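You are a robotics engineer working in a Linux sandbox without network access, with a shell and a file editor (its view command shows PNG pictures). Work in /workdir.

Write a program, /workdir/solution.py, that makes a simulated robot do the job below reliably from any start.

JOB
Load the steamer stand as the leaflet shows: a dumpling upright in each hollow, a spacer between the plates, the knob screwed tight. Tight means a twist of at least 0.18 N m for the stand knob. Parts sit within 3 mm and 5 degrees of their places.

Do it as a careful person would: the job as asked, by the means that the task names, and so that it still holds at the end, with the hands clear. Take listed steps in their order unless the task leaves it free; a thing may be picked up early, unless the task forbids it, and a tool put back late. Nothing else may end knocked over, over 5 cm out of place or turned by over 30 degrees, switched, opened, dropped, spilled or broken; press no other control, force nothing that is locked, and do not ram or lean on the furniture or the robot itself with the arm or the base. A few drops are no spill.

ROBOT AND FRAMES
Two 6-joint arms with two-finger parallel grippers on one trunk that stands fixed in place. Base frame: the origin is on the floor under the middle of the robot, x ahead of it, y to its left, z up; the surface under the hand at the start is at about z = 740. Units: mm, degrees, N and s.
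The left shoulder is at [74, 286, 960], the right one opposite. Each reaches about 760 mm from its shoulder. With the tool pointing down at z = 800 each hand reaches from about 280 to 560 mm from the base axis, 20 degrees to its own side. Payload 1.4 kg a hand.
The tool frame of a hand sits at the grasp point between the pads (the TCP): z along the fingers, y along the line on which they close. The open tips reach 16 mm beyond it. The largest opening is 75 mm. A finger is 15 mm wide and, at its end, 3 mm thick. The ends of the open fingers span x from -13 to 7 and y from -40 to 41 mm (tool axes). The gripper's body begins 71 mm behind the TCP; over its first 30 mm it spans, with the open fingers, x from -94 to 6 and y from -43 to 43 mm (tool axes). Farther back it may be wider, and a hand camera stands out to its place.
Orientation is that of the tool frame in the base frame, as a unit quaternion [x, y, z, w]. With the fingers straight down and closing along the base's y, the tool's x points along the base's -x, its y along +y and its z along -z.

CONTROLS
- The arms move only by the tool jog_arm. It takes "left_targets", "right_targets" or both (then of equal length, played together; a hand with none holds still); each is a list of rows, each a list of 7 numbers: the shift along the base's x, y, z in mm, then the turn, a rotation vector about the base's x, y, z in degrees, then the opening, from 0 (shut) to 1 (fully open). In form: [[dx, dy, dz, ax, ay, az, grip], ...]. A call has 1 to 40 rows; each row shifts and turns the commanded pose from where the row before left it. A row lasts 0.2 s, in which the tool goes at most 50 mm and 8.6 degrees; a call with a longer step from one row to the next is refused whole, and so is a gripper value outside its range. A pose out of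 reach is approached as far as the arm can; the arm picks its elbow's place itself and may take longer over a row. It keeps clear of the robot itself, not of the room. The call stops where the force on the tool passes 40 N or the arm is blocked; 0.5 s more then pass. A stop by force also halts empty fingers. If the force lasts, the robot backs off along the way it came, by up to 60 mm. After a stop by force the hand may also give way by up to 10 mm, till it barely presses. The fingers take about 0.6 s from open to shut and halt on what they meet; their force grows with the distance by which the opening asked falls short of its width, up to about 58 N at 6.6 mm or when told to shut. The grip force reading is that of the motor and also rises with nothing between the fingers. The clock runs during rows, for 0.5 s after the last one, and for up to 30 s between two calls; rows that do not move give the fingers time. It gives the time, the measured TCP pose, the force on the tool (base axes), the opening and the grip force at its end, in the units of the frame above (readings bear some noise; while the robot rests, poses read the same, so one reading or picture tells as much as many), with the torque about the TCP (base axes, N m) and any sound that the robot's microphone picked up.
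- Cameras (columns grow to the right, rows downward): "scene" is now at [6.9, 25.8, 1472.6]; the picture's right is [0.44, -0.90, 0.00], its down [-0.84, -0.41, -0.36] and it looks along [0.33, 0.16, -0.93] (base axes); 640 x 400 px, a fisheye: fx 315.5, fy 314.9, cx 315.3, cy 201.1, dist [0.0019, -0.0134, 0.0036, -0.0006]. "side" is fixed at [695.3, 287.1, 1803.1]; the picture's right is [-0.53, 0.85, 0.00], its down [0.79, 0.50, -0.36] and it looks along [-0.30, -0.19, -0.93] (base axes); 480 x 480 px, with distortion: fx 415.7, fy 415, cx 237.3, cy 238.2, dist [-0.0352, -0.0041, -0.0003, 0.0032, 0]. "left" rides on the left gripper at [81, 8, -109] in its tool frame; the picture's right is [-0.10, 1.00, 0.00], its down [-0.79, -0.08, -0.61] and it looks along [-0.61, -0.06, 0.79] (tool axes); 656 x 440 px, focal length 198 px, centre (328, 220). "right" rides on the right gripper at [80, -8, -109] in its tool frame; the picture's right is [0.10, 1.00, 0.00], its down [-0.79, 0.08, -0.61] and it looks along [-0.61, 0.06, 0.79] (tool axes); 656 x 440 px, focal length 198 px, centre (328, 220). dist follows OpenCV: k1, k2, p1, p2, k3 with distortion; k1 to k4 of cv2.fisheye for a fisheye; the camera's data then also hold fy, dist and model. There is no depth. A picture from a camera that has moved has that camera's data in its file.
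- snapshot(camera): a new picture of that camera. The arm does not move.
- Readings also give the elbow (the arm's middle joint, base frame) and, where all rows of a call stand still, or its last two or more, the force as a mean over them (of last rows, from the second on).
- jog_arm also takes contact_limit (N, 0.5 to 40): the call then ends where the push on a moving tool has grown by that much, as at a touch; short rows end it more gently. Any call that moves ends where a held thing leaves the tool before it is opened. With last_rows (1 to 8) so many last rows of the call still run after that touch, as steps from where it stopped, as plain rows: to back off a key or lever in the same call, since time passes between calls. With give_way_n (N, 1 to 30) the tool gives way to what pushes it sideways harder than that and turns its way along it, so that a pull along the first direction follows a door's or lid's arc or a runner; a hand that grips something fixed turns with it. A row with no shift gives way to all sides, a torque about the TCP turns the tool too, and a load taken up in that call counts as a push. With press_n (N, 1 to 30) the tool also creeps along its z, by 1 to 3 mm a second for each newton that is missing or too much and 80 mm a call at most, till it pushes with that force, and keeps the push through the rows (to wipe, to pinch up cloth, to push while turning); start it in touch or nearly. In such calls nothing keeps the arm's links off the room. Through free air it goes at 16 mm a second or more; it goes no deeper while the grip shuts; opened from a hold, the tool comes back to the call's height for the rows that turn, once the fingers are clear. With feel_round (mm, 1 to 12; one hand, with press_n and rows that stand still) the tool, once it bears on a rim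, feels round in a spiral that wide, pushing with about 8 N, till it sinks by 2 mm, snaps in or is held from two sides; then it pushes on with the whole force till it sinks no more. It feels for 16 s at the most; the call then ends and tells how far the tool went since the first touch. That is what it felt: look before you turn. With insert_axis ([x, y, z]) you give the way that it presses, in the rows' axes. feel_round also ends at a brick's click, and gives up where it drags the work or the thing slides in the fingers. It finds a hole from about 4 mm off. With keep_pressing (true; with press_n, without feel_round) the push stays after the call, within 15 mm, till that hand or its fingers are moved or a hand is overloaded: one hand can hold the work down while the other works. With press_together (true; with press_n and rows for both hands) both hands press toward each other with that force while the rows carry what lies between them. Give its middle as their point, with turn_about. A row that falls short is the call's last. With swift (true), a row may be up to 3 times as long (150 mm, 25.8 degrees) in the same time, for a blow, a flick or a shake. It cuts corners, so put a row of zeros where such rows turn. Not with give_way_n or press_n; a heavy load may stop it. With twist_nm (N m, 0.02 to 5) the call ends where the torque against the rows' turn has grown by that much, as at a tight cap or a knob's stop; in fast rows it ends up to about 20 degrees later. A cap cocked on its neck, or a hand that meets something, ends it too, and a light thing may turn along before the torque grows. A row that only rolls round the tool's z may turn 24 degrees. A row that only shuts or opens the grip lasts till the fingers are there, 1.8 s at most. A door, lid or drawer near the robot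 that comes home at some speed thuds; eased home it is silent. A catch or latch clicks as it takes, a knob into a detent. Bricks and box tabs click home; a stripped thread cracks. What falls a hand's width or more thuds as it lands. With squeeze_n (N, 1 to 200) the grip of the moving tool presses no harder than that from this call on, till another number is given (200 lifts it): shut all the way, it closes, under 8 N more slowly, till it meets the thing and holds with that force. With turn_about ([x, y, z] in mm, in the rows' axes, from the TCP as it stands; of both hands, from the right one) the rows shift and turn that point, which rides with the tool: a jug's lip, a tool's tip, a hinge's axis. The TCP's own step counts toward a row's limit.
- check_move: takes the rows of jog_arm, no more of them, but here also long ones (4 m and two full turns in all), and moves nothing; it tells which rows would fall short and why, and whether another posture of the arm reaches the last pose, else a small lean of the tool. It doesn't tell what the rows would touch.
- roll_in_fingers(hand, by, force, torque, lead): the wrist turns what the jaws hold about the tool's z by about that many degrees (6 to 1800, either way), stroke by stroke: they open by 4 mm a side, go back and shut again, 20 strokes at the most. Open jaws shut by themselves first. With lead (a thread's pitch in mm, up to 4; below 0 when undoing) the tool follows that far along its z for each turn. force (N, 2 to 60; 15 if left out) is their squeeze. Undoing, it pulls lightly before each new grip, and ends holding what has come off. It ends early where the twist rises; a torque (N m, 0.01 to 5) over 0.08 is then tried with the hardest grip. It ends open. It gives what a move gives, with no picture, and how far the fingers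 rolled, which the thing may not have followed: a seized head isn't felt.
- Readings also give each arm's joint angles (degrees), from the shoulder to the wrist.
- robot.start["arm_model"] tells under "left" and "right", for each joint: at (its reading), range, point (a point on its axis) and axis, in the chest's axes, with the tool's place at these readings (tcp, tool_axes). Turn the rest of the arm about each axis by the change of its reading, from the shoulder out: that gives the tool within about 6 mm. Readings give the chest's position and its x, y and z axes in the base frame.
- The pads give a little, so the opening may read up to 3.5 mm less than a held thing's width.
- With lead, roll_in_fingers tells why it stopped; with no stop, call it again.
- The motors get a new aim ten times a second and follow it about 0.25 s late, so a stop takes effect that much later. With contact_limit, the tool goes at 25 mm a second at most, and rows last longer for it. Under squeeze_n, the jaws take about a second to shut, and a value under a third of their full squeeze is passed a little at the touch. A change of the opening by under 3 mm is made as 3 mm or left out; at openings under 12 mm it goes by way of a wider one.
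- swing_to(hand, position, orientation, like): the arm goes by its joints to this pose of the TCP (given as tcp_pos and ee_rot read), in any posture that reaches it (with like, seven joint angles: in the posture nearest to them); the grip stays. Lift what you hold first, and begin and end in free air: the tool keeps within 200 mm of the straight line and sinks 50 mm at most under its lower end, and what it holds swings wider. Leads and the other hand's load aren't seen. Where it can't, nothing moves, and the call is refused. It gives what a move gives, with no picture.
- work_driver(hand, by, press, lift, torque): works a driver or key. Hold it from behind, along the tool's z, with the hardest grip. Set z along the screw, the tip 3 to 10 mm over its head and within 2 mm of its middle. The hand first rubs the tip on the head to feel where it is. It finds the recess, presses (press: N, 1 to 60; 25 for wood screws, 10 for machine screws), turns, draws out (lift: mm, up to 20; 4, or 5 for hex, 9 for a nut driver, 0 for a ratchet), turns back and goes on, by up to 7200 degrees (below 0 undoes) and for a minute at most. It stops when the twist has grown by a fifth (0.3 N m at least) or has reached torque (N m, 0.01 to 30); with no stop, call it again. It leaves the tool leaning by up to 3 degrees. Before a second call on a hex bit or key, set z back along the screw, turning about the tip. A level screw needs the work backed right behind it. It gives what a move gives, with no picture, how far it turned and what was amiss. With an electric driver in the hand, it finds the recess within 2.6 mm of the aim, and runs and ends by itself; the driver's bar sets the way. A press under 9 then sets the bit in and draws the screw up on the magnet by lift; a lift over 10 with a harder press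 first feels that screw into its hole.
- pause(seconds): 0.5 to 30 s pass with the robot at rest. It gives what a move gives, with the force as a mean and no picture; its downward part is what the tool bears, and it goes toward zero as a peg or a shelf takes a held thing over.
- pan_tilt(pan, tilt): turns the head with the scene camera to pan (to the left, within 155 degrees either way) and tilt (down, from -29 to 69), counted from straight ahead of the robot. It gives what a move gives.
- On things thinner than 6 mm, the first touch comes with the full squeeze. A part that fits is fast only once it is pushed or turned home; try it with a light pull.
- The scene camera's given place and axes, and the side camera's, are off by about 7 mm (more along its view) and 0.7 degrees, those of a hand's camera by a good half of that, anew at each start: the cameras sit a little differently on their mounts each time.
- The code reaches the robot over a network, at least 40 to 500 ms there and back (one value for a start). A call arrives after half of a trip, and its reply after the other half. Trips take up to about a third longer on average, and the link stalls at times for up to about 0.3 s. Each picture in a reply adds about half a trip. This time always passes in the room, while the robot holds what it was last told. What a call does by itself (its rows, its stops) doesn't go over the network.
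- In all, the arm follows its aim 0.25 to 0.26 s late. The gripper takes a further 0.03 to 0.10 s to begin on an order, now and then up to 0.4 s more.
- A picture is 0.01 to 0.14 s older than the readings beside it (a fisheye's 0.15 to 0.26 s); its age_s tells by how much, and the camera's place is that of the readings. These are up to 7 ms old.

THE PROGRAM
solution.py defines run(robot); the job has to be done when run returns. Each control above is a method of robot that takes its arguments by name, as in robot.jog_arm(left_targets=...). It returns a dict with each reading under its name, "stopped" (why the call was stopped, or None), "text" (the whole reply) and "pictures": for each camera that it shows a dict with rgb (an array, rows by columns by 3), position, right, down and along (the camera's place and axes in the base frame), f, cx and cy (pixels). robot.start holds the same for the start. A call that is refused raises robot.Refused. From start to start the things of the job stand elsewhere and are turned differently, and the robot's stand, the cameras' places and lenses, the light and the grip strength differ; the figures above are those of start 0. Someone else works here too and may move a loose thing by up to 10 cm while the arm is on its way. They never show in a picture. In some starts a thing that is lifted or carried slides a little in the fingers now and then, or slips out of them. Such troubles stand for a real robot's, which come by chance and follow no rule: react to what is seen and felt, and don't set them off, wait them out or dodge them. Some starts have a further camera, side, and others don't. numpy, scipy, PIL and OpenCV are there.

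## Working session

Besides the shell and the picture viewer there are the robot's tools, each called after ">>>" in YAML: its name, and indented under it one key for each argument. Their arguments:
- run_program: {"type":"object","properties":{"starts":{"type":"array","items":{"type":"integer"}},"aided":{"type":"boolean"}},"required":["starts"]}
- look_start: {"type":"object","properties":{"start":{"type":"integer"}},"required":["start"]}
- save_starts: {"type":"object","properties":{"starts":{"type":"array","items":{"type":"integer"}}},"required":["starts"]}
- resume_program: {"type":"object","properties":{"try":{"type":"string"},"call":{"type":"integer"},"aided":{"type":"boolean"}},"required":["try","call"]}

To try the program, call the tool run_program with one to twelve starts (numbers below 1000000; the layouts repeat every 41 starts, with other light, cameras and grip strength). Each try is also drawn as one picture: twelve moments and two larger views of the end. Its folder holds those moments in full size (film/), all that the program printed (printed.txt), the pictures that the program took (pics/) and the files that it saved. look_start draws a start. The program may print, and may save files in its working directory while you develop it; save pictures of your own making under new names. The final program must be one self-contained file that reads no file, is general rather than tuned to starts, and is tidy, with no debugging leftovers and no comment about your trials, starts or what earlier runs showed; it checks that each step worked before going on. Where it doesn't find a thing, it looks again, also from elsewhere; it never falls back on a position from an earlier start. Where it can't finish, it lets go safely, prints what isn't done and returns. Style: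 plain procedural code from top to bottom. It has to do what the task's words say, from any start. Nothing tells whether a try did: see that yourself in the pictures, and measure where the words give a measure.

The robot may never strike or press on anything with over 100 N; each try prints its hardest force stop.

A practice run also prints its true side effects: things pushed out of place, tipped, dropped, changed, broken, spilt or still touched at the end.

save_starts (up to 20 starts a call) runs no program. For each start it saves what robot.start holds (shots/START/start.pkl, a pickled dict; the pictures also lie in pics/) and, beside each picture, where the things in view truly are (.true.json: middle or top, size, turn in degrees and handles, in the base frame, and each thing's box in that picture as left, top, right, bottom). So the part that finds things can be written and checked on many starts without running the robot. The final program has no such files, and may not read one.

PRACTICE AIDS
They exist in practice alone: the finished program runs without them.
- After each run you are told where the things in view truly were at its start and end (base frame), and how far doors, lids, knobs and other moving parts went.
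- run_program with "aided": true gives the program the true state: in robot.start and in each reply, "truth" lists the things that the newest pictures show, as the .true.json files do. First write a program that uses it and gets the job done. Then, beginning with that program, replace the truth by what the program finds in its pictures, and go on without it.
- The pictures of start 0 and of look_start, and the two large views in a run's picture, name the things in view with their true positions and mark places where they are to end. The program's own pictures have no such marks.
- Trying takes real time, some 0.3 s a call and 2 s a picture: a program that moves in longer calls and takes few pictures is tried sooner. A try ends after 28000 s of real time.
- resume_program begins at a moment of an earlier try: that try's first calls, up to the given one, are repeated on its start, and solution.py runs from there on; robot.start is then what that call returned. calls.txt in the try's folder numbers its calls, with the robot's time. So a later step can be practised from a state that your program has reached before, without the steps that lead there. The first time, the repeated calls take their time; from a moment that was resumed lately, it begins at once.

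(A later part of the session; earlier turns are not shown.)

```bash
cd /workdir; cat src/p1_kin.py src/p2_motion.py
```

```text
"""Load the dumpling steamer: plate, four dumplings, spacer, ... and the knob on top.

The joint readings are several degrees off, so the program first calibrates both arms against the
mottled table top, and works in the table's frame from then on. Lengths are mm, angles degrees.
"""
import cv2
import numpy as np
from scipy.ndimage import map_coordinates, minimum_filter1d
from scipy.optimize import least_squares
from scipy.sparse.csgraph import dijkstra
from scipy.spatial import cKDTree
from scipy.spatial.transform import Rotation

TABLE = 740.0
UP = np.array([0.0, 0.0, 1.0])
HANDS = ("left", "right")


class Record:
    """A plain bundle of named values."""

    def __init__(self, **values):
        vars(self).update(values)


class Trouble(Exception):
    """A step did not work out."""


W = Record()  # everything that is known about the robot and the scene; filled in by run()


# ---------------------------------------------------------------- geometry

def turn(vector):
    """Rotation matrices for rotation vectors."""
    return Rotation.from_rotvec(np.radians(vector)).as_matrix()


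def turn_of(matrix):
    """Rotation vectors for rotation matrices."""
    return np.degrees(Rotation.from_matrix(matrix).as_rotvec())


def about(axis, angle):
    """Rotation matrices about the x, y or z axis (0, 1, 2), for any array of angles."""
    angle = np.radians(angle)
    i, j = (axis + 1) % 3, (axis + 2) % 3
    m = np.zeros(np.shape(angle) + (3, 3))
    m[..., axis, axis] = 1
    m[..., i, i] = m[..., j, j] = np.cos(angle)
    m[..., j, i] = np.sin(angle)
    m[..., i, j] = -np.sin(angle)
    return m


def length(v):
    return np.linalg.norm(v, axis=-1)


def unit(v):
    return v / np.maximum(length(v), 1e-9)[..., None]


def wrap(angle, period=360.0):
    return (angle + period / 2) % period - period / 2


def bearing(v):
    return np.degrees(np.arctan2(v[..., 1], v[..., 0]))


def toward(angle):
    """Level unit vectors for bearings."""
    return about(2, angle)[..., 0]


def at_height(p, z):
    return np.array([p[0], p[1], z], float)


def attitude(heading, tilt):
    """Tool axes with the jaws closing level and the fingers leaning by tilt toward heading."""
    return about(2, heading) @ about(1, -np.asarray(tilt, float)) @ np.diag([-1.0, 1.0, -1.0])


def upright(axis):
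    """The smallest rotation that sets this axis vertical."""
    normal = np.cross(axis, UP)
    return turn(unit(normal) * np.degrees(np.arctan2(length(normal), axis[2])))


# ---------------------------------------------------------------- the arms' kinematics

JOINTS = [0, 1, 3, 4, 5, 6]  # the six real joints among the seven readings
LEVEL_TOOL = np.array([[0.0, 0, 1], [0, 1, 0], [-1, 0, 0]])
WRIST_TO_TCP = np.array([44.05, 0.0, 166.35])
SHOULDER_OUT, UPPER_ARM, FOREARM, ELBOW_DROP, WRIST_LINK = 20.0, 264.0, 245.0, 60.0, 74.0

# How far each joint trails its command, as (expected value, spread): by friction, by friction per
# N m, by a steady offset, per N m of the arm's weight and per N m of a held weight.
TRAILING = np.array([
    [0.3, 0.2, 0.3, 0.45, 0.58, 0.58], [0.08, 0.1, 0.1, 0.12, 0.1, 0.1],
    [0, 0.115, 0.09, 0.4, 0, 0], [0, 0.02, 0.02, 0.15, 0.2, 0],
    [0, 0, 0, 0, 0, 0], [0.08, 0.3, 0.3, 0.15, 0.1, 0.1],
    [0, 0, 0, 0, 0, 0], [0, 0.04, 0.05, 0.3, 0.3, 0],
    [0, -0.7, -0.7, -3, -5, -5], [0, 0.3, 0.3, 2, 2, 2]]).reshape(5, 2, 6)

# Arm errors as (expected value, spread): joint zeros, sag per N m, play with the load, play with
# the motion, the camera's shift and turn on its mount, and the shift and lean of the arm's foot.
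ERRORS = np.array([
    [0, 0, 0, 0, 0, 0], [0.6, 0.6, 0.8, 3.5, 2.0, 2.5],
    [0, 0.06, -0.05, 0.45, 0.1, 0], [0, 0.03, 0.06, 0.3, 0.3, 0],
    [0, 0, 0, 0.15, 0.05, 0], [0, 0, 0, 0.15, 0.08, 0.2],
    [-0.14, -0.07, -0.02, -0.03, -0.09, -0.05], [0.03, 0.03, 0.03, 0.03, 0.03, 0.03],
    [0, 0, 0, 0, 0, 0], [3.5, 3.5, 5.0, 0.35, 0.35, 0.35],
    [0, 0, 0, 0, 0, 0], [15, 10, 8, 0.1, 0.1, 0]]).reshape(6, 2, 6)
STAND_LEAN_SPREAD = np.array([1.0, 1.0, 6.0])  # the robot's lean about x and y, and its height


def forward(arm, q):
    """TCP, tool axes and the points elbow, wrist pitch and wrist centre for joint angles."""
    side = arm.side
    swing = about(2, -side * q[..., 0])
    fore = q[..., 1] + q[..., 2] - 90
    link = swing @ about(1, fore + q[..., 3])
    axes = link @ about(2, side * (q[..., 4] - 90)) @ about(0, -side * q[..., 5]) @ LEVEL_TOOL
    elbow = arm.foot + SHOULDER_OUT * swing[..., 0] + UPPER_ARM * (swing @ about(1, q[..., 1]))[..., 2]
    pitch = elbow + swing @ about(1, fore) @ np.array([FOREARM, 0, ELBOW_DROP])
    wrist = pitch + WRIST_LINK * link[..., 0]
    return wrist + axes @ WRIST_TO_TCP, axes, (elbow, pitch, wrist)


def inverse(arm, place, axes):
    """Joint angles for a tool pose; the elbow's angle comes out negative where it is too far."""
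    wrist = place - axes @ WRIST_TO_TCP - arm.foot
    swing = bearing(wrist)
    m = about(2, -swing) @ axes @ LEVEL_TOOL.T
    pitch = np.arctan2(-m[..., 2, 0], m[..., 0, 0])
    out = length(wrist[..., :2]) - SHOULDER_OUT - WRIST_LINK * np.cos(pitch)
    rise = wrist[..., 2] + WRIST_LINK * np.sin(pitch)
    fore = np.hypot(FOREARM, ELBOW_DROP)
    cosine = (out ** 2 + rise ** 2 - UPPER_ARM ** 2 - fore ** 2) / (2 * UPPER_ARM * fore)
    bend = np.arccos(np.clip(cosine, -1, 1))
    q2 = np.degrees(np.arctan2(out, rise) - np.arctan2(fore * np.sin(bend), UPPER_ARM + fore * np.cos(bend)))
    q3 = np.degrees(bend + np.arctan2(ELBOW_DROP, FOREARM))
    q4 = np.degrees(pitch) - q2 - q3 + 90
    q5 = 90 + arm.side * np.degrees(np.arcsin(np.clip(m[..., 1, 0], -1, 1)))
    q6 = -arm.side * np.degrees(np.arctan2(-m[..., 1, 2], m[..., 1, 1]))
    q3 = np.where(cosine > 1, -100 * (cosine - 1), q3)
    return np.stack([-arm.side * swing, q2, q3, q4, q5, q6], -1)


def gravity_torque(arm, q, held=None):
    """Rough torque about each joint, in N m, of the arm's own weight or else of so many kg held."""
    place, axes, (elbow, pitch, wrist) = forward(arm, q)
    swing = about(2, -arm.side * q[..., 0])
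    shoulder = arm.foot + SHOULDER_OUT * swing[..., 0]
    across = swing[..., 1]
    masses = [(1.3, (shoulder + elbow) / 2), (1.0, (elbow + pitch) / 2), (0.45, wrist),
              (0.4, place + axes @ [-44, 0, -190]), (0.7, place + axes @ [-42, 0, -100])]
    if held is not None:
        masses = [(0, place)] * 4 + [(held, place)]
    pivots = [(shoulder, across), (elbow, across), (pitch, across),
              (wrist, arm.side * np.cross(unit(wrist - pitch), across)), (wrist, -arm.side * axes[..., 2])]
    torques = [np.zeros(q.shape[:-1])]
    for n, (point, axis) in enumerate(pivots):
        moment = sum(kg * np.cross(middle - point, -9.81e-3 * UP) for kg, middle in masses[n:])
        torques.append((moment * axis).sum(-1))
    return np.stack(torques, -1)


def joint_error(errors, torque, way):
    return errors[0] + errors[1] * torque + errors[2] * np.tanh(torque / 0.03) + errors[3] * way


def mounting(arm, errors, lean):
    """Rotation and shift that carry the arm's nominal frame into the table's."""
    rotation = turn(errors[5, 3:] + [lean[0], lean[1], 0])
    return rotation, arm.foot - rotation @ arm.foot + errors[5, :3] + [0, 0, lean[2] + np.radians(lean[0]) * arm.foot[1]]


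def true_pose(arm, q, way=0.0):
    """Where the tool really is at these motor angles, reached moving this way."""
    place, axes, _ = forward(arm, q + joint_error(arm.errors, gravity_torque(arm, q), way))
    rotation, shift = mounting(arm, arm.errors, W.lean)
    return place @ rotation.T + shift + arm.drift, rotation @ axes


def motor_angles(arm, place, axes, way=0.0):
    """Motor angles that really bring the tool to a pose."""
    rotation, shift = mounting(arm, arm.errors, W.lean)
    q = inverse(arm, (place - shift - arm.drift) @ rotation, rotation.T @ axes)
    return q - joint_error(arm.errors, gravity_torque(arm, q - arm.errors[0]), way)


def spare_angle(arm, q):
    """How far the joints are from the nearest end of their range; a stretched elbow counts as one."""
    return np.minimum(q - arm.low, arm.high - q).min(-1)


# ---------------------------------------------------------------- moving

JAW_SPAN = 75.0
WEIGHT = {"stand": 0.33, "plate": 0.22, "spacer": 0.06, "knob": 0.02, "dumpling": 0.03}
PARKED = np.array([-60.0, -15, 100, 65, 90, 0])


def new_arm(name, start):
    side = 1 if name == "left" else -1
    model = start["arm_model"][name]
    low, high = np.array(model["range"], float)[JOINTS].T
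    low[2] = 18.0
    arm = Record(name=name, side=side, low=low, high=high, errors=ERRORS[:, 0].copy(),
                 foot=np.array([60.0, 300.0 * side, 960.0]), drift=np.zeros(3), way=np.zeros(6),
                 q=None, opening=JAW_SPAN, squeeze=200, load=None, trailing=TRAILING[:, 0].T.copy(),
                 trailing_doubt=TRAILING[:, 1].T[:, :, None] ** 2 * np.eye(5))
    read_arm(arm, start)
    arm.aim = arm.q.copy()
    picture = start["pictures"][name]
    place, axes, _ = forward(arm, arm.q)
    arm.lens = axes.T @ (np.array(picture["position"]) - place)
    arm.lens_axes = axes.T @ camera_axes(picture)
    return arm


def read_arm(arm, reply):
    axes = Rotation.from_quat(reply[arm.name + "_ee_rot"]).as_matrix()
    q = inverse(arm, np.array(reply[arm.name + "_tcp_pos"]), axes)
    if arm.q is not None:
        arm.way = np.clip(arm.way + (q - arm.q) / 0.15 * (abs(q - arm.q) > 0.12), -1, 1)
    arm.q = q
    arm.width = reply[arm.name + "_width"]
    arm.force = np.array(reply[arm.name + "_contact_force"])
    arm.torque = np.array(reply[arm.name + "_torque"])


def tool_pose(arm):
    return true_pose(arm, arm.q, arm.way)


def send(arm, aims, **options):
    """Play a list of commanded joint angles as rows of jog_arm. Returns the last reply."""
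    for first in range(0, len(aims), 40):
        chain = np.vstack([arm.aim, aims[first:first + 40]])
        places, axes, _ = forward(arm, chain)
        turns = turn_of(axes[1:] @ axes[:-1].transpose(0, 2, 1))
        rows = np.c_[np.diff(places, axis=0), turns, np.full(len(turns), arm.opening / JAW_SPAN)]
        reply = W.robot.jog_arm(**{arm.name + "_targets": rows.tolist()}, **options)
        arm.aim = chain[-1]
        for each in W.arms.values():
            read_arm(each, reply)
        if reply["stopped"] or "out of reach" in reply["text"]:
            take_over(arm)
            raise Trouble(f"the {arm.name} arm stopped short: {reply['stopped'] or 'out of reach'}")
    return reply


def take_over(arm):
    """After a stop the commanded pose is unknown; it is taken to be where the arm is."""
    arm.aim = arm.q.copy()


def trailing_terms(arm, q, way):
    own, held = gravity_torque(arm, q), gravity_torque(arm, q, WEIGHT[arm.load.kind] if arm.load else 0)
    return np.stack([way + 0 * own, way * abs(own + held), 1 + 0 * own, own, held], -1)


def trailing(arm, q, way):
    """How far the command has to lead the joints while they move this way (-1 to 1)."""
    return (trailing_terms(arm, q, way) * arm.trailing).sum(-1)


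def learn_trailing(arm, way):
    """Refine the model of the joints that have just moved (way is 0 for the others)."""
    terms = trailing_terms(arm, arm.q, way)
    for n in np.flatnonzero(way):
        gain = arm.trailing_doubt[n] @ terms[n]
        spread = gain @ terms[n] + 0.04
        surprise = arm.aim[n] - arm.q[n] - terms[n] @ arm.trailing[n]
        arm.trailing[n] += gain / spread * np.clip(surprise, -2 * spread ** 0.5, 2 * spread ** 0.5)
        arm.trailing_doubt[n] -= np.outer(gain, gain) / spread
        arm.trailing_doubt[n, 2, 2] += 0.0005


def follow(arm, path, pace=1.0, free=True):
    """Go along a dense path of motor angles, leading each joint by its friction."""
    path = np.vstack([arm.q, path])
    places, axes, _ = forward(arm, path)
    effort = np.maximum.reduce([length(np.diff(places, axis=0)) / 36,
                                length(turn_of(axes[1:] @ axes[:-1].transpose(0, 2, 1))) / 5.5,
                                abs(np.diff(path, axis=0)).max(1) / 9])
    progress = np.r_[0, np.cumsum(effort / pace + 1e-6)]
    count = int(np.ceil(1.2 * progress[-1])) + 1
    eased = progress[-1] * np.interp(np.arange(1, count + 1) / count, [0, 0.1, 0.8, 1], [0, 0.06, 0.88, 1])
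    goals = np.stack([np.interp(eased, progress, joint) for joint in path.T], 1)
    steps = np.diff(np.vstack([arm.q, goals]), axis=0)
    middle = trailing(arm, arm.q, 0)
    way = np.clip((arm.aim - arm.q - middle) / (trailing(arm, arm.q, 1) - middle), -1, 1)
    ways = []
    for step in steps:
        way = np.clip(way + step / 0.08, -1, 1)
        ways.append(way)
    aims = np.clip(goals + trailing(arm, goals, np.array(ways)), arm.low + 0.3, arm.high - 0.3)
    reply = send(arm, within_row_limits(arm, np.vstack([aims, aims[-1]])))
    if free:
        learn_trailing(arm, way * (way * steps[-3:].sum(0) > 0.7) * (abs(way) == 1))
    return reply


def within_row_limits(arm, aims):
    """Split the steps that are too long for one row."""
    chain = np.vstack([arm.aim, aims])
    places, axes, _ = forward(arm, chain)
    parts = np.maximum(length(np.diff(places, axis=0)) / 46, length(turn_of(axes[1:] @ axes[:-1].transpose(0, 2, 1))) / 8)
    return np.vstack([np.linspace(a, b, int(n) + 2)[1:] for a, b, n in zip(chain, chain[1:], parts)])


def straight_line(start, goal, count):
    """Poses from one (place, axes) to another, the first left out."""
    share = np.arange(1, count + 1)[:, None] / count
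    return start[0] + share * (goal[0] - start[0]), turn(share * turn_of(goal[1] @ start[1].T)) @ start[1]


def through(arm, places, axes):
    """Motor angles along a row of poses, with the gears' play on the side that each joint moves to."""
    plain = motor_angles(arm, places, axes)
    if spare_angle(arm, plain).min() < 0:
        raise Trouble(f"the {arm.name} arm cannot reach {np.round(places[-1])}")
    way, last, path = arm.way, motor_angles(arm, *tool_pose(arm)), []
    for q in plain:
        way = np.clip(way + (q - last) / 0.15, -1, 1)
        path.append(q - arm.errors[3] * way)
        last = q


def glide(arm, place, axes=None, pace=0.4, free=True):
    """Move the tool in a straight line."""
    now = tool_pose(arm)
    goal = (place, now[1] if axes is None else axes)
    count = int(max(length(place - now[0]) / 3, length(turn_of(goal[1] @ now[1].T)))) + 1
    return follow(arm, through(arm, *straight_line(now, goal, count)), pace, free)


def come_down(arm, place, axes, within, point):
    """Lower a point of the tool to where a pose puts it, within so many mm sideways and in height.

    The joints stick and slip. So the tool also pitches a little on its way, which keeps them all
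    moving, and a miss is mended by a fresh approach rather than by a nudge.
    """
    outward, target = toward(bearing(place - arm.foot)), place + axes @ point
    pitched = turn(np.outer([3, -3, 1.5, -1.5, 0], np.cross(UP, outward))) @ axes
    starts = motor_angles(arm, target + 14 * UP - pitched @ point, pitched)
    run_up = abs(starts - motor_angles(arm, place, axes))[:, 1:4].min(1) + 100 * np.minimum(spare_angle(arm, starts) - 1.5, 0)
    start, lead = pitched[np.argmax(run_up)], 0.8 * UP + 0.5 * outward
    for attempt in range(5):
        glide(arm, target + lead + 14 * UP - start @ point, start)
        glide(arm, place + lead, axes, 0.2)
        now, now_axes = tool_pose(arm)
        miss = target - now - now_axes @ point
        note("down", miss, arm.force)
        if length(miss[:2]) < within[0] + 0.15 * attempt and abs(miss[2]) < within[1] + 0.15 * attempt:
            return
        lead += np.clip(0.6 * miss, -2, 2)
    raise Trouble(f"the {arm.name} hand keeps missing its aim")


def touch_down(arm, place, axes):
    """Lower a held part till it rests on what is under it."""
    for depth in (1, 3, 5):
        glide(arm, place - depth * UP, axes, 0.1, False)
        note("touch", miss_of(arm, place, axes), arm.force)
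        if tool_pose(arm)[0][2] < place[2] + 1.2:
            return
    if tool_pose(arm)[0][2] > place[2] + 3.5:
        raise Trouble(f"the {arm.load.kind} does not go all the way down")


def jaws(arm, opening, squeeze=None):
    """Open the jaws to a width, or shut them (0) with a squeeze in N. Returns the width read."""
    arm.opening = opening
    options = {} if squeeze in (None, arm.squeeze) else {"squeeze_n": squeeze}
    arm.squeeze = options.get("squeeze_n", arm.squeeze)
    send(arm, [np.clip(arm.q + trailing(arm, arm.q, 0), arm.low + 0.3, arm.high - 0.3)] * 2, **options)
    for _ in range(4):
        before = arm.width
        if abs(before - opening) < 1.5:
            break
        send(arm, [arm.aim])
        if abs(arm.width - before) < 0.4:
            break
    return arm.width
```

```bash
cd /workdir; cat src/p3_calib.py
```

```text
# ---------------------------------------------------------------- cameras

def camera_axes(picture):
    return Rotation.from_matrix(np.array([picture["right"], picture["down"], picture["along"]]).T).as_matrix()


def fisheye_radius(view, angle):
    k = view.lens["dist"]
    return angle * np.polyval([k[3], k[2], k[1], k[0], 1], angle ** 2)


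def project(view, points):
    """Pixels (column, row) of points."""
    c = (points - view.place) @ view.axes
    if view.lens.get("model") == "fisheye":
        off = np.maximum(length(c[..., :2]), 1e-9)
        flat = c[..., :2] * (fisheye_radius(view, np.arctan2(off, c[..., 2])) / off)[..., None]
    else:
        flat = c[..., :2] / np.maximum(c[..., 2:], 1e-3)
    return flat * view.focal + view.centre


def rays(view, pixels):
    """Directions in the table's frame through pixels."""
    flat = (np.asarray(pixels, float) - view.centre) / view.focal
    if view.lens.get("model") == "fisheye":
        angles = np.linspace(0, 1.45, 300)
        angle = np.interp(length(flat), fisheye_radius(view, angles), angles)
        flat = unit(flat) * np.tan(angle)[..., None]
    return unit(np.concatenate([flat, np.ones(flat.shape[:-1] + (1,))], -1)) @ view.axes.T


def on_level(view, directions, z):
    """Where rays from the camera meet the level z."""
    return view.place + directions * ((z - view.place[2]) / np.minimum(directions[..., 2], -1e-3))[..., None]


def sample(image, pixels, outside=np.nan):
    """The image's values at an array of pixels with two leading dimensions."""
    pixels = np.clip(pixels, -9, 9999).astype(np.float32)
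    return cv2.remap(image, pixels[..., 0], pixels[..., 1], cv2.INTER_LINEAR,
                     borderMode=cv2.BORDER_CONSTANT, borderValue=(outside,) * 4)


def level_grid(middle, half, step, z):
    """A square of points on a level; x runs along the columns, y along the rows."""
    ticks = np.arange(-half, half + step / 2, step)
    x, y = np.meshgrid(middle[0] + ticks, middle[1] + ticks)
    return np.dstack([x, y, np.full_like(x, z)])


def new_view(camera):
    """Take a picture, with the camera's pose as far as the readings tell it."""
    picture = W.robot.snapshot(camera=camera)["pictures"][camera]
    view = Record(camera=camera, rgb=picture["rgb"].astype(np.float32), lens=picture,
                  focal=np.array([picture["f"], picture.get("fy", picture["f"])]),
                  centre=np.array([picture["cx"], picture["cy"]]) - 0.5,
                  place=np.array(picture["position"], float), axes=camera_axes(picture))
    if camera in HANDS:
        arm = W.arms[camera]
        view.q, view.way, view.width = arm.q.copy(), arm.way.copy(), arm.width
        view.place, view.axes = lens_pose(arm, arm.errors, *tool_pose(arm))
    return view


def lens_pose(arm, errors, place, axes):
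    return place + axes @ (arm.lens + errors[4, :3]), axes @ turn(errors[4, 3:]) @ arm.lens_axes


# ---------------------------------------------------------------- calibration on the table top

def table_mask(view):
    red, green, blue = np.moveaxis(cv2.GaussianBlur(view.rgb, (0, 0), 1.2) + 4, -1, 0)
    mask = (red > 1.25 * green) & (blue > 0.62 * green) & (red > 25)
    return cv2.morphologyEx(mask.astype(np.uint8), cv2.MORPH_OPEN, np.ones((3, 3)))


def find_marks(view):
    """Find marks in the table's mottle, in a picture that is first laid flat on the table."""
    height = view.place[2] - TABLE
    step = 1.25 if view.camera in HANDS else 2.0
    middle = view.place + 0.5 * height * unit(view.axes[:, 2] * [1, 1, 0])
    grid = level_grid(middle, min(2.6 * height, 320 * step), step, TABLE)
    pixels = project(view, grid)
    grey = cv2.GaussianBlur(np.log(view.rgb @ np.float32([0.5, 0.35, 0.15]) + 5), (0, 0), 0.6)
    valid = sample(cv2.erode(table_mask(view), np.ones((5, 5))).astype(np.float32), pixels, 0) > 0.99
    detail = np.minimum(length(np.gradient(pixels, axis=0)), length(np.gradient(pixels, axis=1)))
    valid = (valid & (detail > 0.35) & (length(grid - view.place) < 3.5 * height)).astype(np.float32)
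    view.mark_rays, view.mark_looks = np.zeros((0, 3)), np.zeros((0, 128), np.float32)
    if valid.sum() < 500:
        return
    flat = sample(grey, pixels, 0) * valid
    fine, coarse = (cv2.GaussianBlur(flat, (0, 0), mm / step) / (cv2.GaussianBlur(valid, (0, 0), mm / step) + 1e-6)
                    for mm in (1.0, 9.0))
    mottle = (fine - coarse) * valid
    image = np.clip(128 + 45 * mottle / (mottle[valid > 0].std() + 1e-6), 0, 255).astype(np.uint8)
    finder = cv2.SIFT_create(contrastThreshold=0.03, enable_precise_upscale=True)
    keys = finder.detect(image, cv2.erode(valid.astype(np.uint8), np.ones((9, 9))))
    keys, looks = finder.compute(image, sorted(keys, key=lambda k: -k.response * k.size)[:1500])
    if keys:
        spots = grid[0, 0] + step * np.array([[*k.pt, 0] for k in keys])
        view.mark_rays, view.mark_looks = unit(spots - view.place) @ view.axes, looks


def mark_places(view):
    return on_level(view, view.mark_rays @ view.axes.T, TABLE)[:, :2]


def match_marks(places, looks, other_places, other_looks, gate):
    """Index pairs of marks that look alike, lie within gate of each other and agree on one mapping."""
    none = np.zeros(0, int), np.zeros(0, int)
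    if len(places) < 12 or len(other_places) < 12:
        return none
    near = cKDTree(places).sparse_distance_matrix(cKDTree(other_places), gate, output_type="ndarray")
    i, j = near["i"], near["j"]
    unlike = np.concatenate([length(looks[i[k:k + 50000]] - other_looks[j[k:k + 50000]])
                             for k in range(0, len(i) + 1, 50000)])
    order = np.argsort(unlike)
    order = order[unlike[order] < 230]
    order = order[np.unique(i[order], return_index=True)[1]]
    if len(order) < 12:
        return none
    i, j = i[order], j[order]
    _, agree = cv2.findHomography(places[i], other_places[j], cv2.RANSAC, 1.5)
    agree = np.zeros(len(i), bool) if agree is None else agree.ravel() > 0
    return (i[agree], j[agree]) if agree.sum() >= 12 else none


def marks_and_slopes(view, which):
    """Where marks lie on the table, and how that changes as the camera shifts and turns."""
    directions = view.mark_rays[which] @ view.axes.T
    spots = on_level(view, directions, TABLE)
    by_shift = np.eye(3)[:2] - directions[:, :2, None] / directions[:, 2:, None] * UP
    by_turn = np.cross((spots - view.place)[:, None], by_shift) * np.pi / 180
    return spots[:, :2], np.concatenate([by_shift, by_turn], 2)


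def nudge_view(view, change):
    view.place, view.axes = view.place + change[:3], turn(change[3:]) @ view.axes


def align_views(views):
    """Adjust the cameras' poses till all pictures agree on the table's marks. Returns the linked views."""
    links = []
    for a, one in enumerate(views):
        for b, other in enumerate(views[:a]):
            i, j = match_marks(mark_places(one), one.mark_looks, mark_places(other), other.mark_looks, 75)
            if len(i) >= 20:
                links.append((a, b, i, j))
    given = [(view.place, view.axes) for view in views]
    for tolerance in (30, 30, 10, 3, 1, 1, 1, 1):
        normal, pull = np.eye(6 * len(views)) / 100, np.zeros(6 * len(views))
        for n, (view, (place, axes)) in enumerate(zip(views, given)):
            pull[6 * n:6 * n + 6] = np.r_[view.place - place, turn_of(view.axes @ axes.T)] / 100
        for a, b, i, j in links:
            (spots, slopes), (other_spots, other_slopes) = marks_and_slopes(views[a], i), marks_and_slopes(views[b], j)
            miss = spots - other_spots
            slope = np.concatenate([slopes, -other_slopes], 2)
            # Misses count relative to the cameras' height, or shrinking the scene would pay.
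            slope[:, :, [2, 8]] -= miss[:, :, None] / (views[a].place[2] + views[b].place[2] - 2 * TABLE)
            weight = 1 / (0.25 + (length(miss) / tolerance) ** 2)
            index = np.r_[6 * a:6 * a + 6, 6 * b:6 * b + 6]
            normal[np.ix_(index, index)] += np.einsum("n,nki,nkj->ij", weight, slope, slope)
            pull[index] += np.einsum("n,nki,nk->i", weight, slope, miss)
        for view, change in zip(views, -np.linalg.solve(normal, pull).reshape(-1, 6)):
            nudge_view(view, change)
    linked = {links[0][0]} if links else set()
    for _ in views:
        linked |= {n for a, b, _, _ in links if a in linked or b in linked for n in (a, b)}
    return [views[n] for n in sorted(linked)]


def reframe(place, axes, frame):
    """A camera pose after the map is shifted, turned and scaled within the table's plane."""
    pivot, rotation = np.array([400, 0, TABLE]), about(2, frame[2])
    return pivot + (place - pivot) @ rotation.T * (1 + frame[3] / 100) + [frame[0], frame[1], 0], rotation @ axes


def fit_arms(free_frame=False):
    """Fit both arms' errors to the camera poses seen so far. Returns the map's fitted frame."""
    data = {}
    for name, arm in W.arms.items():
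        q, way, place, axes = (np.array(column) for column in zip(*W.sightings[name]))
        data[name] = (q, way, gravity_torque(arm, q), forward(arm, q)[0], place, axes)

    def unpack(x):
        errors = {name: ERRORS[:, 0] + ERRORS[:, 1] * x[7 + 36 * n:43 + 36 * n].reshape(6, 6) for n, name in enumerate(HANDS)}
        return x[:4] * free_frame, x[4:7] * STAND_LEAN_SPREAD, errors

    def misses(x):
        frame, lean, errors = unpack(x)
        out = [x[:4] * 0.01, x[4:]]
        for name, arm in W.arms.items():
            q, way, torque, read, seen_place, seen_axes = data[name]
            place, axes, _ = forward(arm, q + joint_error(errors[name], torque, way))
            rotation, shift = mounting(arm, errors[name], lean)
            out.append((place @ rotation.T + shift - read).mean(0)[:2] / 5 * free_frame)
            place, axes = lens_pose(arm, errors[name], place @ rotation.T + shift, rotation @ axes)
            seen_place, seen_axes = reframe(seen_place, seen_axes, frame)
            miss = np.c_[(seen_place - place) / 0.45, turn_of(seen_axes @ axes.transpose(0, 2, 1)) / 0.09].ravel()
            out.append(miss / (1 + (miss / 3) ** 2) ** 0.25)
        return np.concatenate(out)

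    W.fit = least_squares(misses, W.fit, method="lm", max_nfev=900 if free_frame else 170).x
    frame, W.lean, errors = unpack(W.fit)
    for name, arm in W.arms.items():
        arm.errors = errors[name]
    return frame


def remember_marks(view):
    """Add the view's marks to the map, where it has few so far."""
    places = mark_places(view)
    fresh = np.ones(len(places), bool)
    if len(W.map_places) and len(places):
        fresh = cKDTree(W.map_places).query_ball_point(places, 8, return_length=True) < 12
    W.map_places = np.vstack([W.map_places, places[fresh]])
    W.map_looks = np.vstack([W.map_looks, view.mark_looks[fresh]])


def locate_view(view, gate):
    """Correct a view's pose by the map. Returns how well the marks fix it, as mm of doubt."""
    find_marks(view)
    i, j = match_marks(mark_places(view), view.mark_looks, W.map_places, W.map_looks, gate)
    if len(i) < 15:
        return np.inf
    place, axes = view.place, view.axes
    trust = (np.array([1, 1, 1, 5, 5, 5]) / (gate / 5)) ** 2
    for tolerance in (10, 2, 0.7, 0.7):
        spots, slope = marks_and_slopes(view, i)
        miss = spots - W.map_places[j]
        weight = 1 / (0.4 + (length(miss) / tolerance) ** 2)
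        normal = np.einsum("n,nki,nkj->ij", weight, slope, slope) + np.diag(trust)
        pull = np.einsum("n,nki,nk->i", weight, slope, miss) + trust * np.r_[view.place - place, turn_of(view.axes @ axes.T)]
        nudge_view(view, -np.linalg.solve(normal, pull))
    return np.sqrt(np.trace(np.linalg.inv(normal)[:3, :3]))


def look(arm):
    """A hand camera's picture with its true pose; each one also refines the arm's calibration."""
    arm.drift = np.zeros(3)
    view = new_view(arm.name)
    doubt = locate_view(view, 12)
    if doubt < 0.6:
        remember_marks(view)
        W.sightings[arm.name].append((view.q, view.way, view.place, view.axes))
        fit_arms()
    if doubt < 1.2:
        arm.drift = view_tool_pose(arm, view)[0] - tool_pose(arm)[0]
    else:
        view.place, view.axes = lens_pose(arm, arm.errors, *tool_pose(arm))
    view.tool, view.doubt, arm.view = view_tool_pose(arm, view), doubt, view
    classify(view)
    return view


def view_tool_pose(arm, view):
    axes = view.axes @ (turn(arm.errors[4, 3:]) @ arm.lens_axes).T
    return view.place - axes @ (arm.lens + arm.errors[4, :3]), axes


def swing(arm, q):
    """Move high above everything by the joints."""
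    follow(arm, np.linspace(arm.q, q, 40)[1:])


# Survey poses as bearing and distance from the arm's foot (inward positive), height, heading and tilt.
SURVEY = [(5, 330, 1000, 0, 15), (10, 400, 985, -70, 10), (25, 400, 990, -35, 25), (45, 430, 1040, -15, 35),
          (50, 330, 985, -75, -5), (40, 300, 985, 10, 0), (25, 390, 985, 80, 0), (10, 380, 1000, 50, 25),
          (-12, 380, 990, 20, 15)]


def calibrate():
    """Survey the table with both hand cameras, map its marks and fit the arms' errors."""
    views = []
    for arm in W.arms.values():
        place, axes = tool_pose(arm)
        rise = motor_angles(arm, at_height(arm.foot + 0.85 * (place - arm.foot), 1030), attitude(bearing(place - arm.foot), 25))
        follow(arm, np.vstack([np.linspace(arm.q, rise, 20), np.linspace(rise, PARKED, 20)]))
    for arm in W.arms.values():
        for inward, distance, z, heading, tilt in SURVEY:
            way = -arm.side * inward
            swing(arm, motor_angles(arm, at_height(arm.foot + distance * toward(way), z), attitude(way - arm.side * heading, tilt)))
            views.append(new_view(arm.name))
            find_marks(views[-1])
        swing(arm, PARKED)
    views = align_views(views)
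    for view in views:
        W.sightings[view.camera].append((view.q, view.way, view.place, view.axes))
    if min(len(seen) for seen in W.sightings.values()) < 4:
        raise Trouble("the table's pattern could not be followed, so the arms are not calibrated")
    frame = fit_arms(free_frame=True)
    W.sightings = {name: [] for name in HANDS}
    for view in views:
        view.place, view.axes = reframe(view.place, view.axes, frame)
        W.sightings[view.camera].append((view.q, view.way, view.place, view.axes))
        find_marks(view)
        remember_marks(view)


def wake(robot):
    W.robot, W.random, W.tray, W.things, W.step = robot, np.random.default_rng(0), None, [], 0
    W.lean, W.fit = np.zeros(3), np.zeros(79)
    W.arms = {name: new_arm(name, robot.start) for name in HANDS}
    W.sightings = {name: [] for name in HANDS}
    W.map_places, W.map_looks = np.zeros((0, 2)), np.zeros((0, 128), np.float32)
```

```bash
cd /workdir; cat src/p4_things.py
```

```text
# ---------------------------------------------------------------- shapes

# Every part is round. Its outline is given as (radius, height above its base).
PROFILES = {
    "stand": [(62, 2.6), (13.5, 15), (12, 22)],
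    "rod": [(4, 0), (4, 168)],
    "plate": [(63, 0), (76, 11), (84, 11), (84, 12.2), (12, 12.2), (12, 28)],
    "spacer": [(11, 0), (11, 23), (10, 24)],
    "knob": [(11, 0), (11, 9), (14.7, 13), (14.7, 29), (12, 32)],
    "dumpling": [(12, 0), (15.8, 2.5), (18.2, 6.5), (19.2, 11.5), (18.8, 16), (16.8, 21.5), (12.8, 27), (7.5, 32), (3.2, 36), (1.5, 39)]}
HEIGHT = {kind: profile[-1][1] for kind, profile in PROFILES.items()}
RADIUS = {kind: max(r for r, _ in profile) for kind, profile in PROFILES.items()}
DECK, HOLLOW_RADIUS, HOLLOW_FLOOR = 12.2, 50.0, 3.0
STEAM_HOLES = np.array([r * toward(90.0 * k + angle) + DECK * UP for k in range(4)
                        for r, angle in [(58, 0), (66, -5), (66, 5), (75, -9), (75, 0), (75, 9)]])
NEAR = 45.0  # distances beyond this are of no interest


def surface_points(kind, around):
    return np.array([r * toward(a) + z * UP for r, z in PROFILES[kind] for a in np.arange(around) * 360 / around])


def distance_table(kind):
    """Signed distance to a part's surface by radius and height, in half millimetres."""
    half = np.array(PROFILES[kind], np.float32)
    polygon = np.vstack([half, half[::-1] * np.float32([-1, 1])])
    return np.array([[-cv2.pointPolygonTest(polygon, (r, z), True) for z in np.arange(-NEAR, HEIGHT[kind] + NEAR, 0.5)]
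                     for r in np.arange(0, RADIUS[kind] + NEAR, 0.5)])


CLOUDS = {kind: surface_points(kind, 72) for kind in PROFILES}
DISTANCES = {kind: distance_table(kind) for kind in PROFILES}


def new_thing(kind, place, axes=None):
    return Record(kind=kind, place=np.array(place, float), axes=np.eye(3) if axes is None else axes, done=False)


def on_thing(thing, points):
    return thing.place + points @ thing.axes.T


def surface_distance(thing, points):
    local = (points - thing.place) @ thing.axes
    return map_coordinates(DISTANCES[thing.kind], [2 * length(local[..., :2]), 2 * (local[..., 2] + NEAR)], order=1, mode="nearest")


def lean_of(thing):
    return np.degrees(np.arccos(np.clip(thing.axes[2, 2], -1, 1)))


def with_rod(things):
    return things + [new_thing("rod", thing.place, thing.axes) for thing in things if thing.kind == "stand"]


def hand_blocks(side, width):
    """The gripper as convex blocks in the tool's axes, each the corners of a lower and an upper rectangle."""
    def rectangle(x0, x1, y0, y1, z):
        return [(x0, y0, z), (x1, y0, z), (x1, y1, z), (x0, y1, z)]
    gap, lens = width / 2, 8 * side
    blocks = [[rectangle(-8, 7, s * gap, s * (gap + 3), 16), rectangle(-13, 7, s * gap, s * (gap + 6.5), 0)] for s in (1, -1)]
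    blocks += [[rectangle(-13, 7, s * gap, s * (gap + 6.5), 0), rectangle(-66, 7, s * (gap + 2), s * (gap + 24), -62)] for s in (1, -1)]
    boxes = [(-94, 7, -gap - 24, gap + 24, -63, -72), (-94, 6, -43, 43, -72, -101), (-72, -16, -28, 28, -101, -200),
             (-16, 78, lens - 9, lens + 9, -118, -130), (75, 100, lens - 13, lens + 13, -108, -134)]
    return np.array(blocks + [[rectangle(*box[:4], box[4]), rectangle(*box[:4], box[5])] for box in boxes], float)


# ---------------------------------------------------------------- seeing the parts

def ramp(value, zero, one):
    return np.clip((value - zero) / (one - zero), 0, 1)


def classify(view):
    """Grade each pixel as pale (steel, dough), brass, dark or leaf, with the table's red as the standard."""
    table = table_mask(view) > 0
    standard = np.median(view.rgb[table], 0) if table.sum() > 2000 else np.float32([110, 62, 53])
    red, green, blue = np.moveaxis(cv2.GaussianBlur(view.rgb, (0, 0), 0.5) * np.float32([110, 62, 53]) / standard + 0.5, -1, 0)
    dark = ramp(np.maximum(red, green), 78, 36)
    leaf = ramp(red / green, 0.98, 0.74) * ramp(blue / green, 0.85, 0.7)
    pale = ramp(green / red, 0.66, 0.88) * (1 - leaf)
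    brass = ramp(blue / green, 0.72, 0.4) * ramp(red / green, 1.0, 1.15)
    view.grades = {"leaf": leaf, "spacer": brass, "knob": np.maximum(dark, pale * ramp(green, 110, 80)),
                   "plate": pale, "stand": pale, "dumpling": pale * (1 - dark),
                   "table": 1 - np.maximum.reduce([pale, brass, dark, leaf])}


def paint(mask, view, points, border):
    hull = cv2.convexHull(np.clip(np.round(project(view, points)), -5000, 5000).astype(np.int32))
    cv2.fillConvexPoly(mask, hull, 0)
    cv2.polylines(mask, [hull], True, 0, 2 * border + 1)


def in_sight(view, others):
    """1 where a pixel shows neither the gripper nor one of these things."""
    mask = np.ones(view.rgb.shape[:2], np.float32)
    if view.camera in HANDS:
        place, axes = view.tool
        for block in hand_blocks(W.arms[view.camera].side, view.width)[:7]:
            paint(mask, view, place + block.reshape(-1, 3) @ axes.T, 2)
    for other in with_rod(others):
        points = on_thing(other, CLOUDS[other.kind][::3])
        if ((points - view.place) @ view.axes[:, 2]).min() > 15:
            paint(mask, view, points, 1)
    return mask


def outline(view, thing, count=80):
    """Points of a thing that make its silhouette, and the outward normals there in the picture."""
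    cloud = on_thing(thing, CLOUDS[thing.kind])
    pixels = project(view, cloud)
    loop = cv2.convexHull(pixels.astype(np.float32), returnPoints=False).ravel()
    steps = pixels[np.roll(loop, -1)] - pixels[loop]
    run = np.r_[0, np.cumsum(length(steps))]
    at = np.interp((np.arange(count) + 0.5) / count * run[-1], run, np.arange(len(run)))
    edge = np.minimum(at.astype(int), len(loop) - 1)
    points = cloud[loop][edge] + (at - edge)[:, None] * (cloud[np.roll(loop, -1)] - cloud[loop])[edge]
    real = surface_distance(thing, points) < 0.5
    return points[real], (unit(steps)[edge] @ np.array([[0, -1], [1, 0]]))[real]


def moved(thing, change, pivot):
    """A thing shifted (first three numbers) and turned about a pivot (last three)."""
    rotation = turn(change[3:])
    return new_thing(thing.kind, pivot + change[:3] + rotation @ (thing.place - pivot), rotation @ thing.axes)


def pixel_slopes(view, points, freedom, pivot):
    """How the pixels of points move with each freedom, a row of shift and turn."""
    motion = freedom[:, None, :3] + np.cross(np.radians(freedom[:, None, 3:]), points - pivot)
    return np.moveaxis(project(view, points + 0.01 * motion) - project(view, points), 0, -1) * 100


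def fit_outline(view, thing, freedom, others=(), pivot=None):
    """Move a thing till its silhouette fits. Returns it, the share of the outline in sight, and the share of that which fits."""
    pivot = thing.place if pivot is None else pivot
    mask, grade = in_sight(view, list(others)), view.grades[thing.kind].astype(np.float32)
    scale = view.focal[0] / length(thing.place - view.place)
    amounts = np.zeros(len(freedom))
    for reach in (12, 6, 3, 1.5, 1.5):
        points, normals = outline(view, moved(thing, amounts @ freedom, pivot))
        span = int(2 * min(reach, 0.7 * RADIUS[thing.kind]) * scale) + 7
        along = np.arange(-span, span + 1) / 2
        lines = project(view, points)[:, None] + along[:, None] * normals[:, None]
        values, clear = sample(grade, lines, 0), sample(mask, lines, 0) > 0.9
        sums = np.pad(np.cumsum(values, 1), ((0, 0), (1, 0))) / 5
        inside, outside = sums[:, 5:-5] - sums[:, :-10], sums[:, 10:] - sums[:, 5:-5]
        usable = np.lib.stride_tricks.sliding_window_view(clear, 10, axis=1).all(-1)
        where = along[4:-5] + 0.25
        best = np.argmax((inside - outside) * usable - 0.15 * abs(where) / along[-1], 1)[:, None]
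        contrast = np.take_along_axis((inside - outside) * usable, best, 1)[:, 0]
        miss = where[best[:, 0]] + 2.5 * (np.take_along_axis(inside + outside, best, 1)[:, 0] - 1).clip(-0.3, 0.3)
        slope = np.einsum("nk,nkf->nf", normals, pixel_slopes(view, points, freedom, pivot))
        start, left = amounts, miss
        for tolerance in (reach * scale, 0.5 * reach * scale, 0.3 * reach * scale + 0.3):
            weight = ramp(contrast, 0.3, 0.55) / (1 + (left / tolerance) ** 2)
            amounts = np.linalg.solve(slope.T * weight @ slope + np.eye(len(freedom)), slope.T * weight @ (miss + slope @ start))
            left = miss - slope @ (amounts - start)
    seen = usable[:, len(where) // 2]
    fits = seen & (contrast > 0.35) & (abs(left) < 0.8 + 0.9 * scale)
    return moved(thing, amounts @ freedom, pivot), seen.mean(), fits.sum() / max(seen.sum(), 1)


def fit_holes(view, plate, freedom, others=(), search=6.0, yaws=np.arange(-45, 45, 1.0)):
    """Move a plate till its steam holes fit. Returns it and the number of holes that do."""
    grey = cv2.GaussianBlur(np.log(view.rgb.mean(2) + 8), (0, 0), 0.5)
    size = 2 * int(2.6 * view.focal[0] / length(plate.place - view.place)) + 3
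    spots = cv2.morphologyEx(grey, cv2.MORPH_BLACKHAT, np.ones((size, size))) * in_sight(view, list(others))
    flat = sample(spots, project(view, on_thing(plate, level_grid((0, 0), 100, 1.0, DECK))), 0)
    flat = np.minimum(flat, 0.6)
    flat = cv2.GaussianBlur(flat, (0, 0), 1.2) - cv2.GaussianBlur(flat, (0, 0), 3.0)
    shifts = level_grid((100, 100), search, 1.0, 0).reshape(-1, 1, 3)
    scores = np.array([sample(flat, shifts + STEAM_HOLES @ about(2, yaw).T, 0).sum(1) for yaw in yaws])
    yaw, shift = np.unravel_index(np.argmax(scores), scores.shape)
    found = new_thing("plate", on_thing(plate, shifts[shift, 0] - [100, 100, 0]), plate.axes @ about(2, yaws[yaw]))
    pivot, amounts = on_thing(found, 20 * UP), np.zeros(len(freedom))
    patch = level_grid((0, 0), 4, 0.5, 0).reshape(-1, 3)
    patch = patch[length(patch) <= 4]
    for tolerance in (2.0, 1.0, 0.4, 0.3):
        now = moved(found, amounts @ freedom, pivot)
        points = on_thing(now, STEAM_HOLES)
        pixels = project(view, points[:, None] + patch @ now.axes.T)
        values = sample(spots, pixels, 0)
        peak = values.max(1)
        core = np.maximum(values - 0.4 * peak[:, None], 0) + 1e-9
        miss = (core[..., None] * pixels).sum(1) / core.sum(1)[:, None] - project(view, points)
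        round_spot = (peak > 0.15) & ((core > 1e-6).mean(1) < 0.5)
        weight = round_spot / (1 + (length(miss) / tolerance) ** 2) ** 2 / 0.04
        slope = pixel_slopes(view, points, freedom, pivot)
        amounts = np.linalg.solve(np.einsum("n,nki,nkj->ij", weight, slope, slope) + np.eye(len(freedom)),
                                  np.einsum("n,nki,nk->i", weight, slope, miss + slope @ amounts))
    return moved(found, amounts @ freedom, pivot), int((round_spot & (length(miss) < 0.5)).sum())


SLIDING = 30 * np.eye(6)[:2]
SLIDING_AND_SPINNING = np.diag([30, 30, 0.3, 0.1, 0.1, 30])


def support_height(place):
    """The level that a loose thing stands on here: the table or the tray's leaf."""
    return TABLE + 4 * (W.tray is not None and cv2.pointPolygonTest(W.tray, tuple(map(float, place[:2])), False) > 0)


def find_standing(view, kind, middle, half, others=()):
    """Upright things of a kind within a square of the table, the best fitting first."""
    radius = RADIUS[kind]
    step = radius / 7
    grid = level_grid(middle, half + 2 * radius, step, TABLE + min(0.5 * HEIGHT[kind], 0.8 * radius))
    pixels = project(view, grid)
    flat, clear = sample(view.grades[kind].astype(np.float32), pixels, 0), sample(in_sight(view, list(others)), pixels, 0)
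    away = length(level_grid((0, 0), 12, 1, 0)) / 7
    disc, ring = (cv2.filter2D(flat * clear, -1, np.float32(k)) / (cv2.filter2D(clear, -1, np.float32(k)) + 0.1 * k.sum())
                  for k in (away < 0.8, (away > 1.25) & (away < 1.7)))
    score = disc - ring
    peaks = (score == cv2.dilate(score, np.ones((11, 11)))) & (score > 0.3)
    found = []
    for spot in grid[peaks][np.argsort(-score[peaks])][:40]:
        thing, seen, fits = fit_outline(view, new_thing(kind, at_height(spot, support_height(spot))), SLIDING, others)
        thing, seen, fits = fit_outline(view, thing, SLIDING, others) if fits > 0.3 else (thing, seen, fits)
        if seen > 0.4 and fits > 0.6 and all(length(thing.place - other.place) > radius for _, other in found):
            found.append((fits * (1 + seen) + flat[tuple(np.argwhere((grid == spot).all(-1))[0])] / 10, thing))
    return [thing for _, thing in sorted(found, key=lambda pair: -pair[0])]


# ---------------------------------------------------------------- the layout, from the head camera

PLAN = level_grid((450, 100), 900, 4.0, TABLE)  # the cells of the maps of the table


def plan_value(cells, points):
    index = np.clip(np.rint((points[..., :2] - PLAN[0, 0, :2]) / 4).astype(int), 0, len(PLAN) - 1)
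    return cells[index[..., 1], index[..., 0]]


def distance_from(cells):
    return 4 * cv2.distanceTransform(np.uint8(~cells), cv2.DIST_L2, 5) - 2


def largest_patch(cells):
    _, labels, stats, _ = cv2.connectedComponentsWithStats(np.uint8(cells))
    return labels == 1 + np.argmax(stats[1:, cv2.CC_STAT_AREA]) if len(stats) > 1 else cells


def filled(polygon):
    corners = np.rint((polygon.reshape(-1, 2) - PLAN[0, 0, :2]) / 4).astype(np.int32)
    return cv2.fillConvexPoly(np.zeros(PLAN.shape[:2], np.uint8), corners, 1) > 0


def head_view(pan=10, tilt=55):
    W.robot.pan_tilt(pan=pan, tilt=tilt)
    W.robot.pause(seconds=0.5)
    view = new_view("scene")
    locate_view(view, 60)
    classify(view)
    return view


def map_fixtures(view):
    """Map the table's extent, the tray and whatever else stands in the way."""
    pixels = project(view, PLAN)
    bare, leaf, pale = (sample(view.grades[name].astype(np.float32), pixels, 0) > 0.5 for name in ("table", "leaf", "plate"))
    table = filled(cv2.convexHull(np.float32(PLAN[largest_patch(cv2.erode(np.uint8(bare), np.ones((3, 3))))][:, :2])))
    leaf = largest_patch(sample(view.grades["leaf"].astype(np.float32), project(view, PLAN + 4 * UP), 0) * table > 0.5)
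    if leaf.sum() < 1000:
        raise Trouble("the tray is not in sight")
    middle, size, angle = cv2.minAreaRect(np.float32(PLAN[leaf][:, :2]))
    W.tray = cv2.boxPoints((middle, size, angle))
    tray = filled(cv2.boxPoints((middle, np.add(size, 30), angle)))
    unknown = cv2.morphologyEx(np.uint8(table & pale & ~tray), cv2.MORPH_CLOSE, np.ones((5, 5))) > 0
    leaflet = largest_patch(unknown)
    leaflet = filled(cv2.convexHull(np.float32(PLAN[leaflet][:, :2]))) if leaflet.sum() > 2200 else leaflet & False
    crossbar = (PLAN[..., 0] < 166) & (abs(PLAN[..., 1]) < 430)
    shoulders = np.minimum(*(length((PLAN - arm.foot)[..., :2]) for arm in W.arms.values())) < 65
    W.walls = [(distance_from(tray & ~filled(W.tray)), 0, TABLE + 13), (distance_from(leaflet), 0, TABLE + 240),
               (distance_from(crossbar), 805, 882), (distance_from(shoulders), 805, 1010)]
    W.room_on_table = np.minimum(distance_from(~table) - 10, distance_from(tray | leaflet))
    W.room_on_leaf = distance_from(~filled(W.tray))
```

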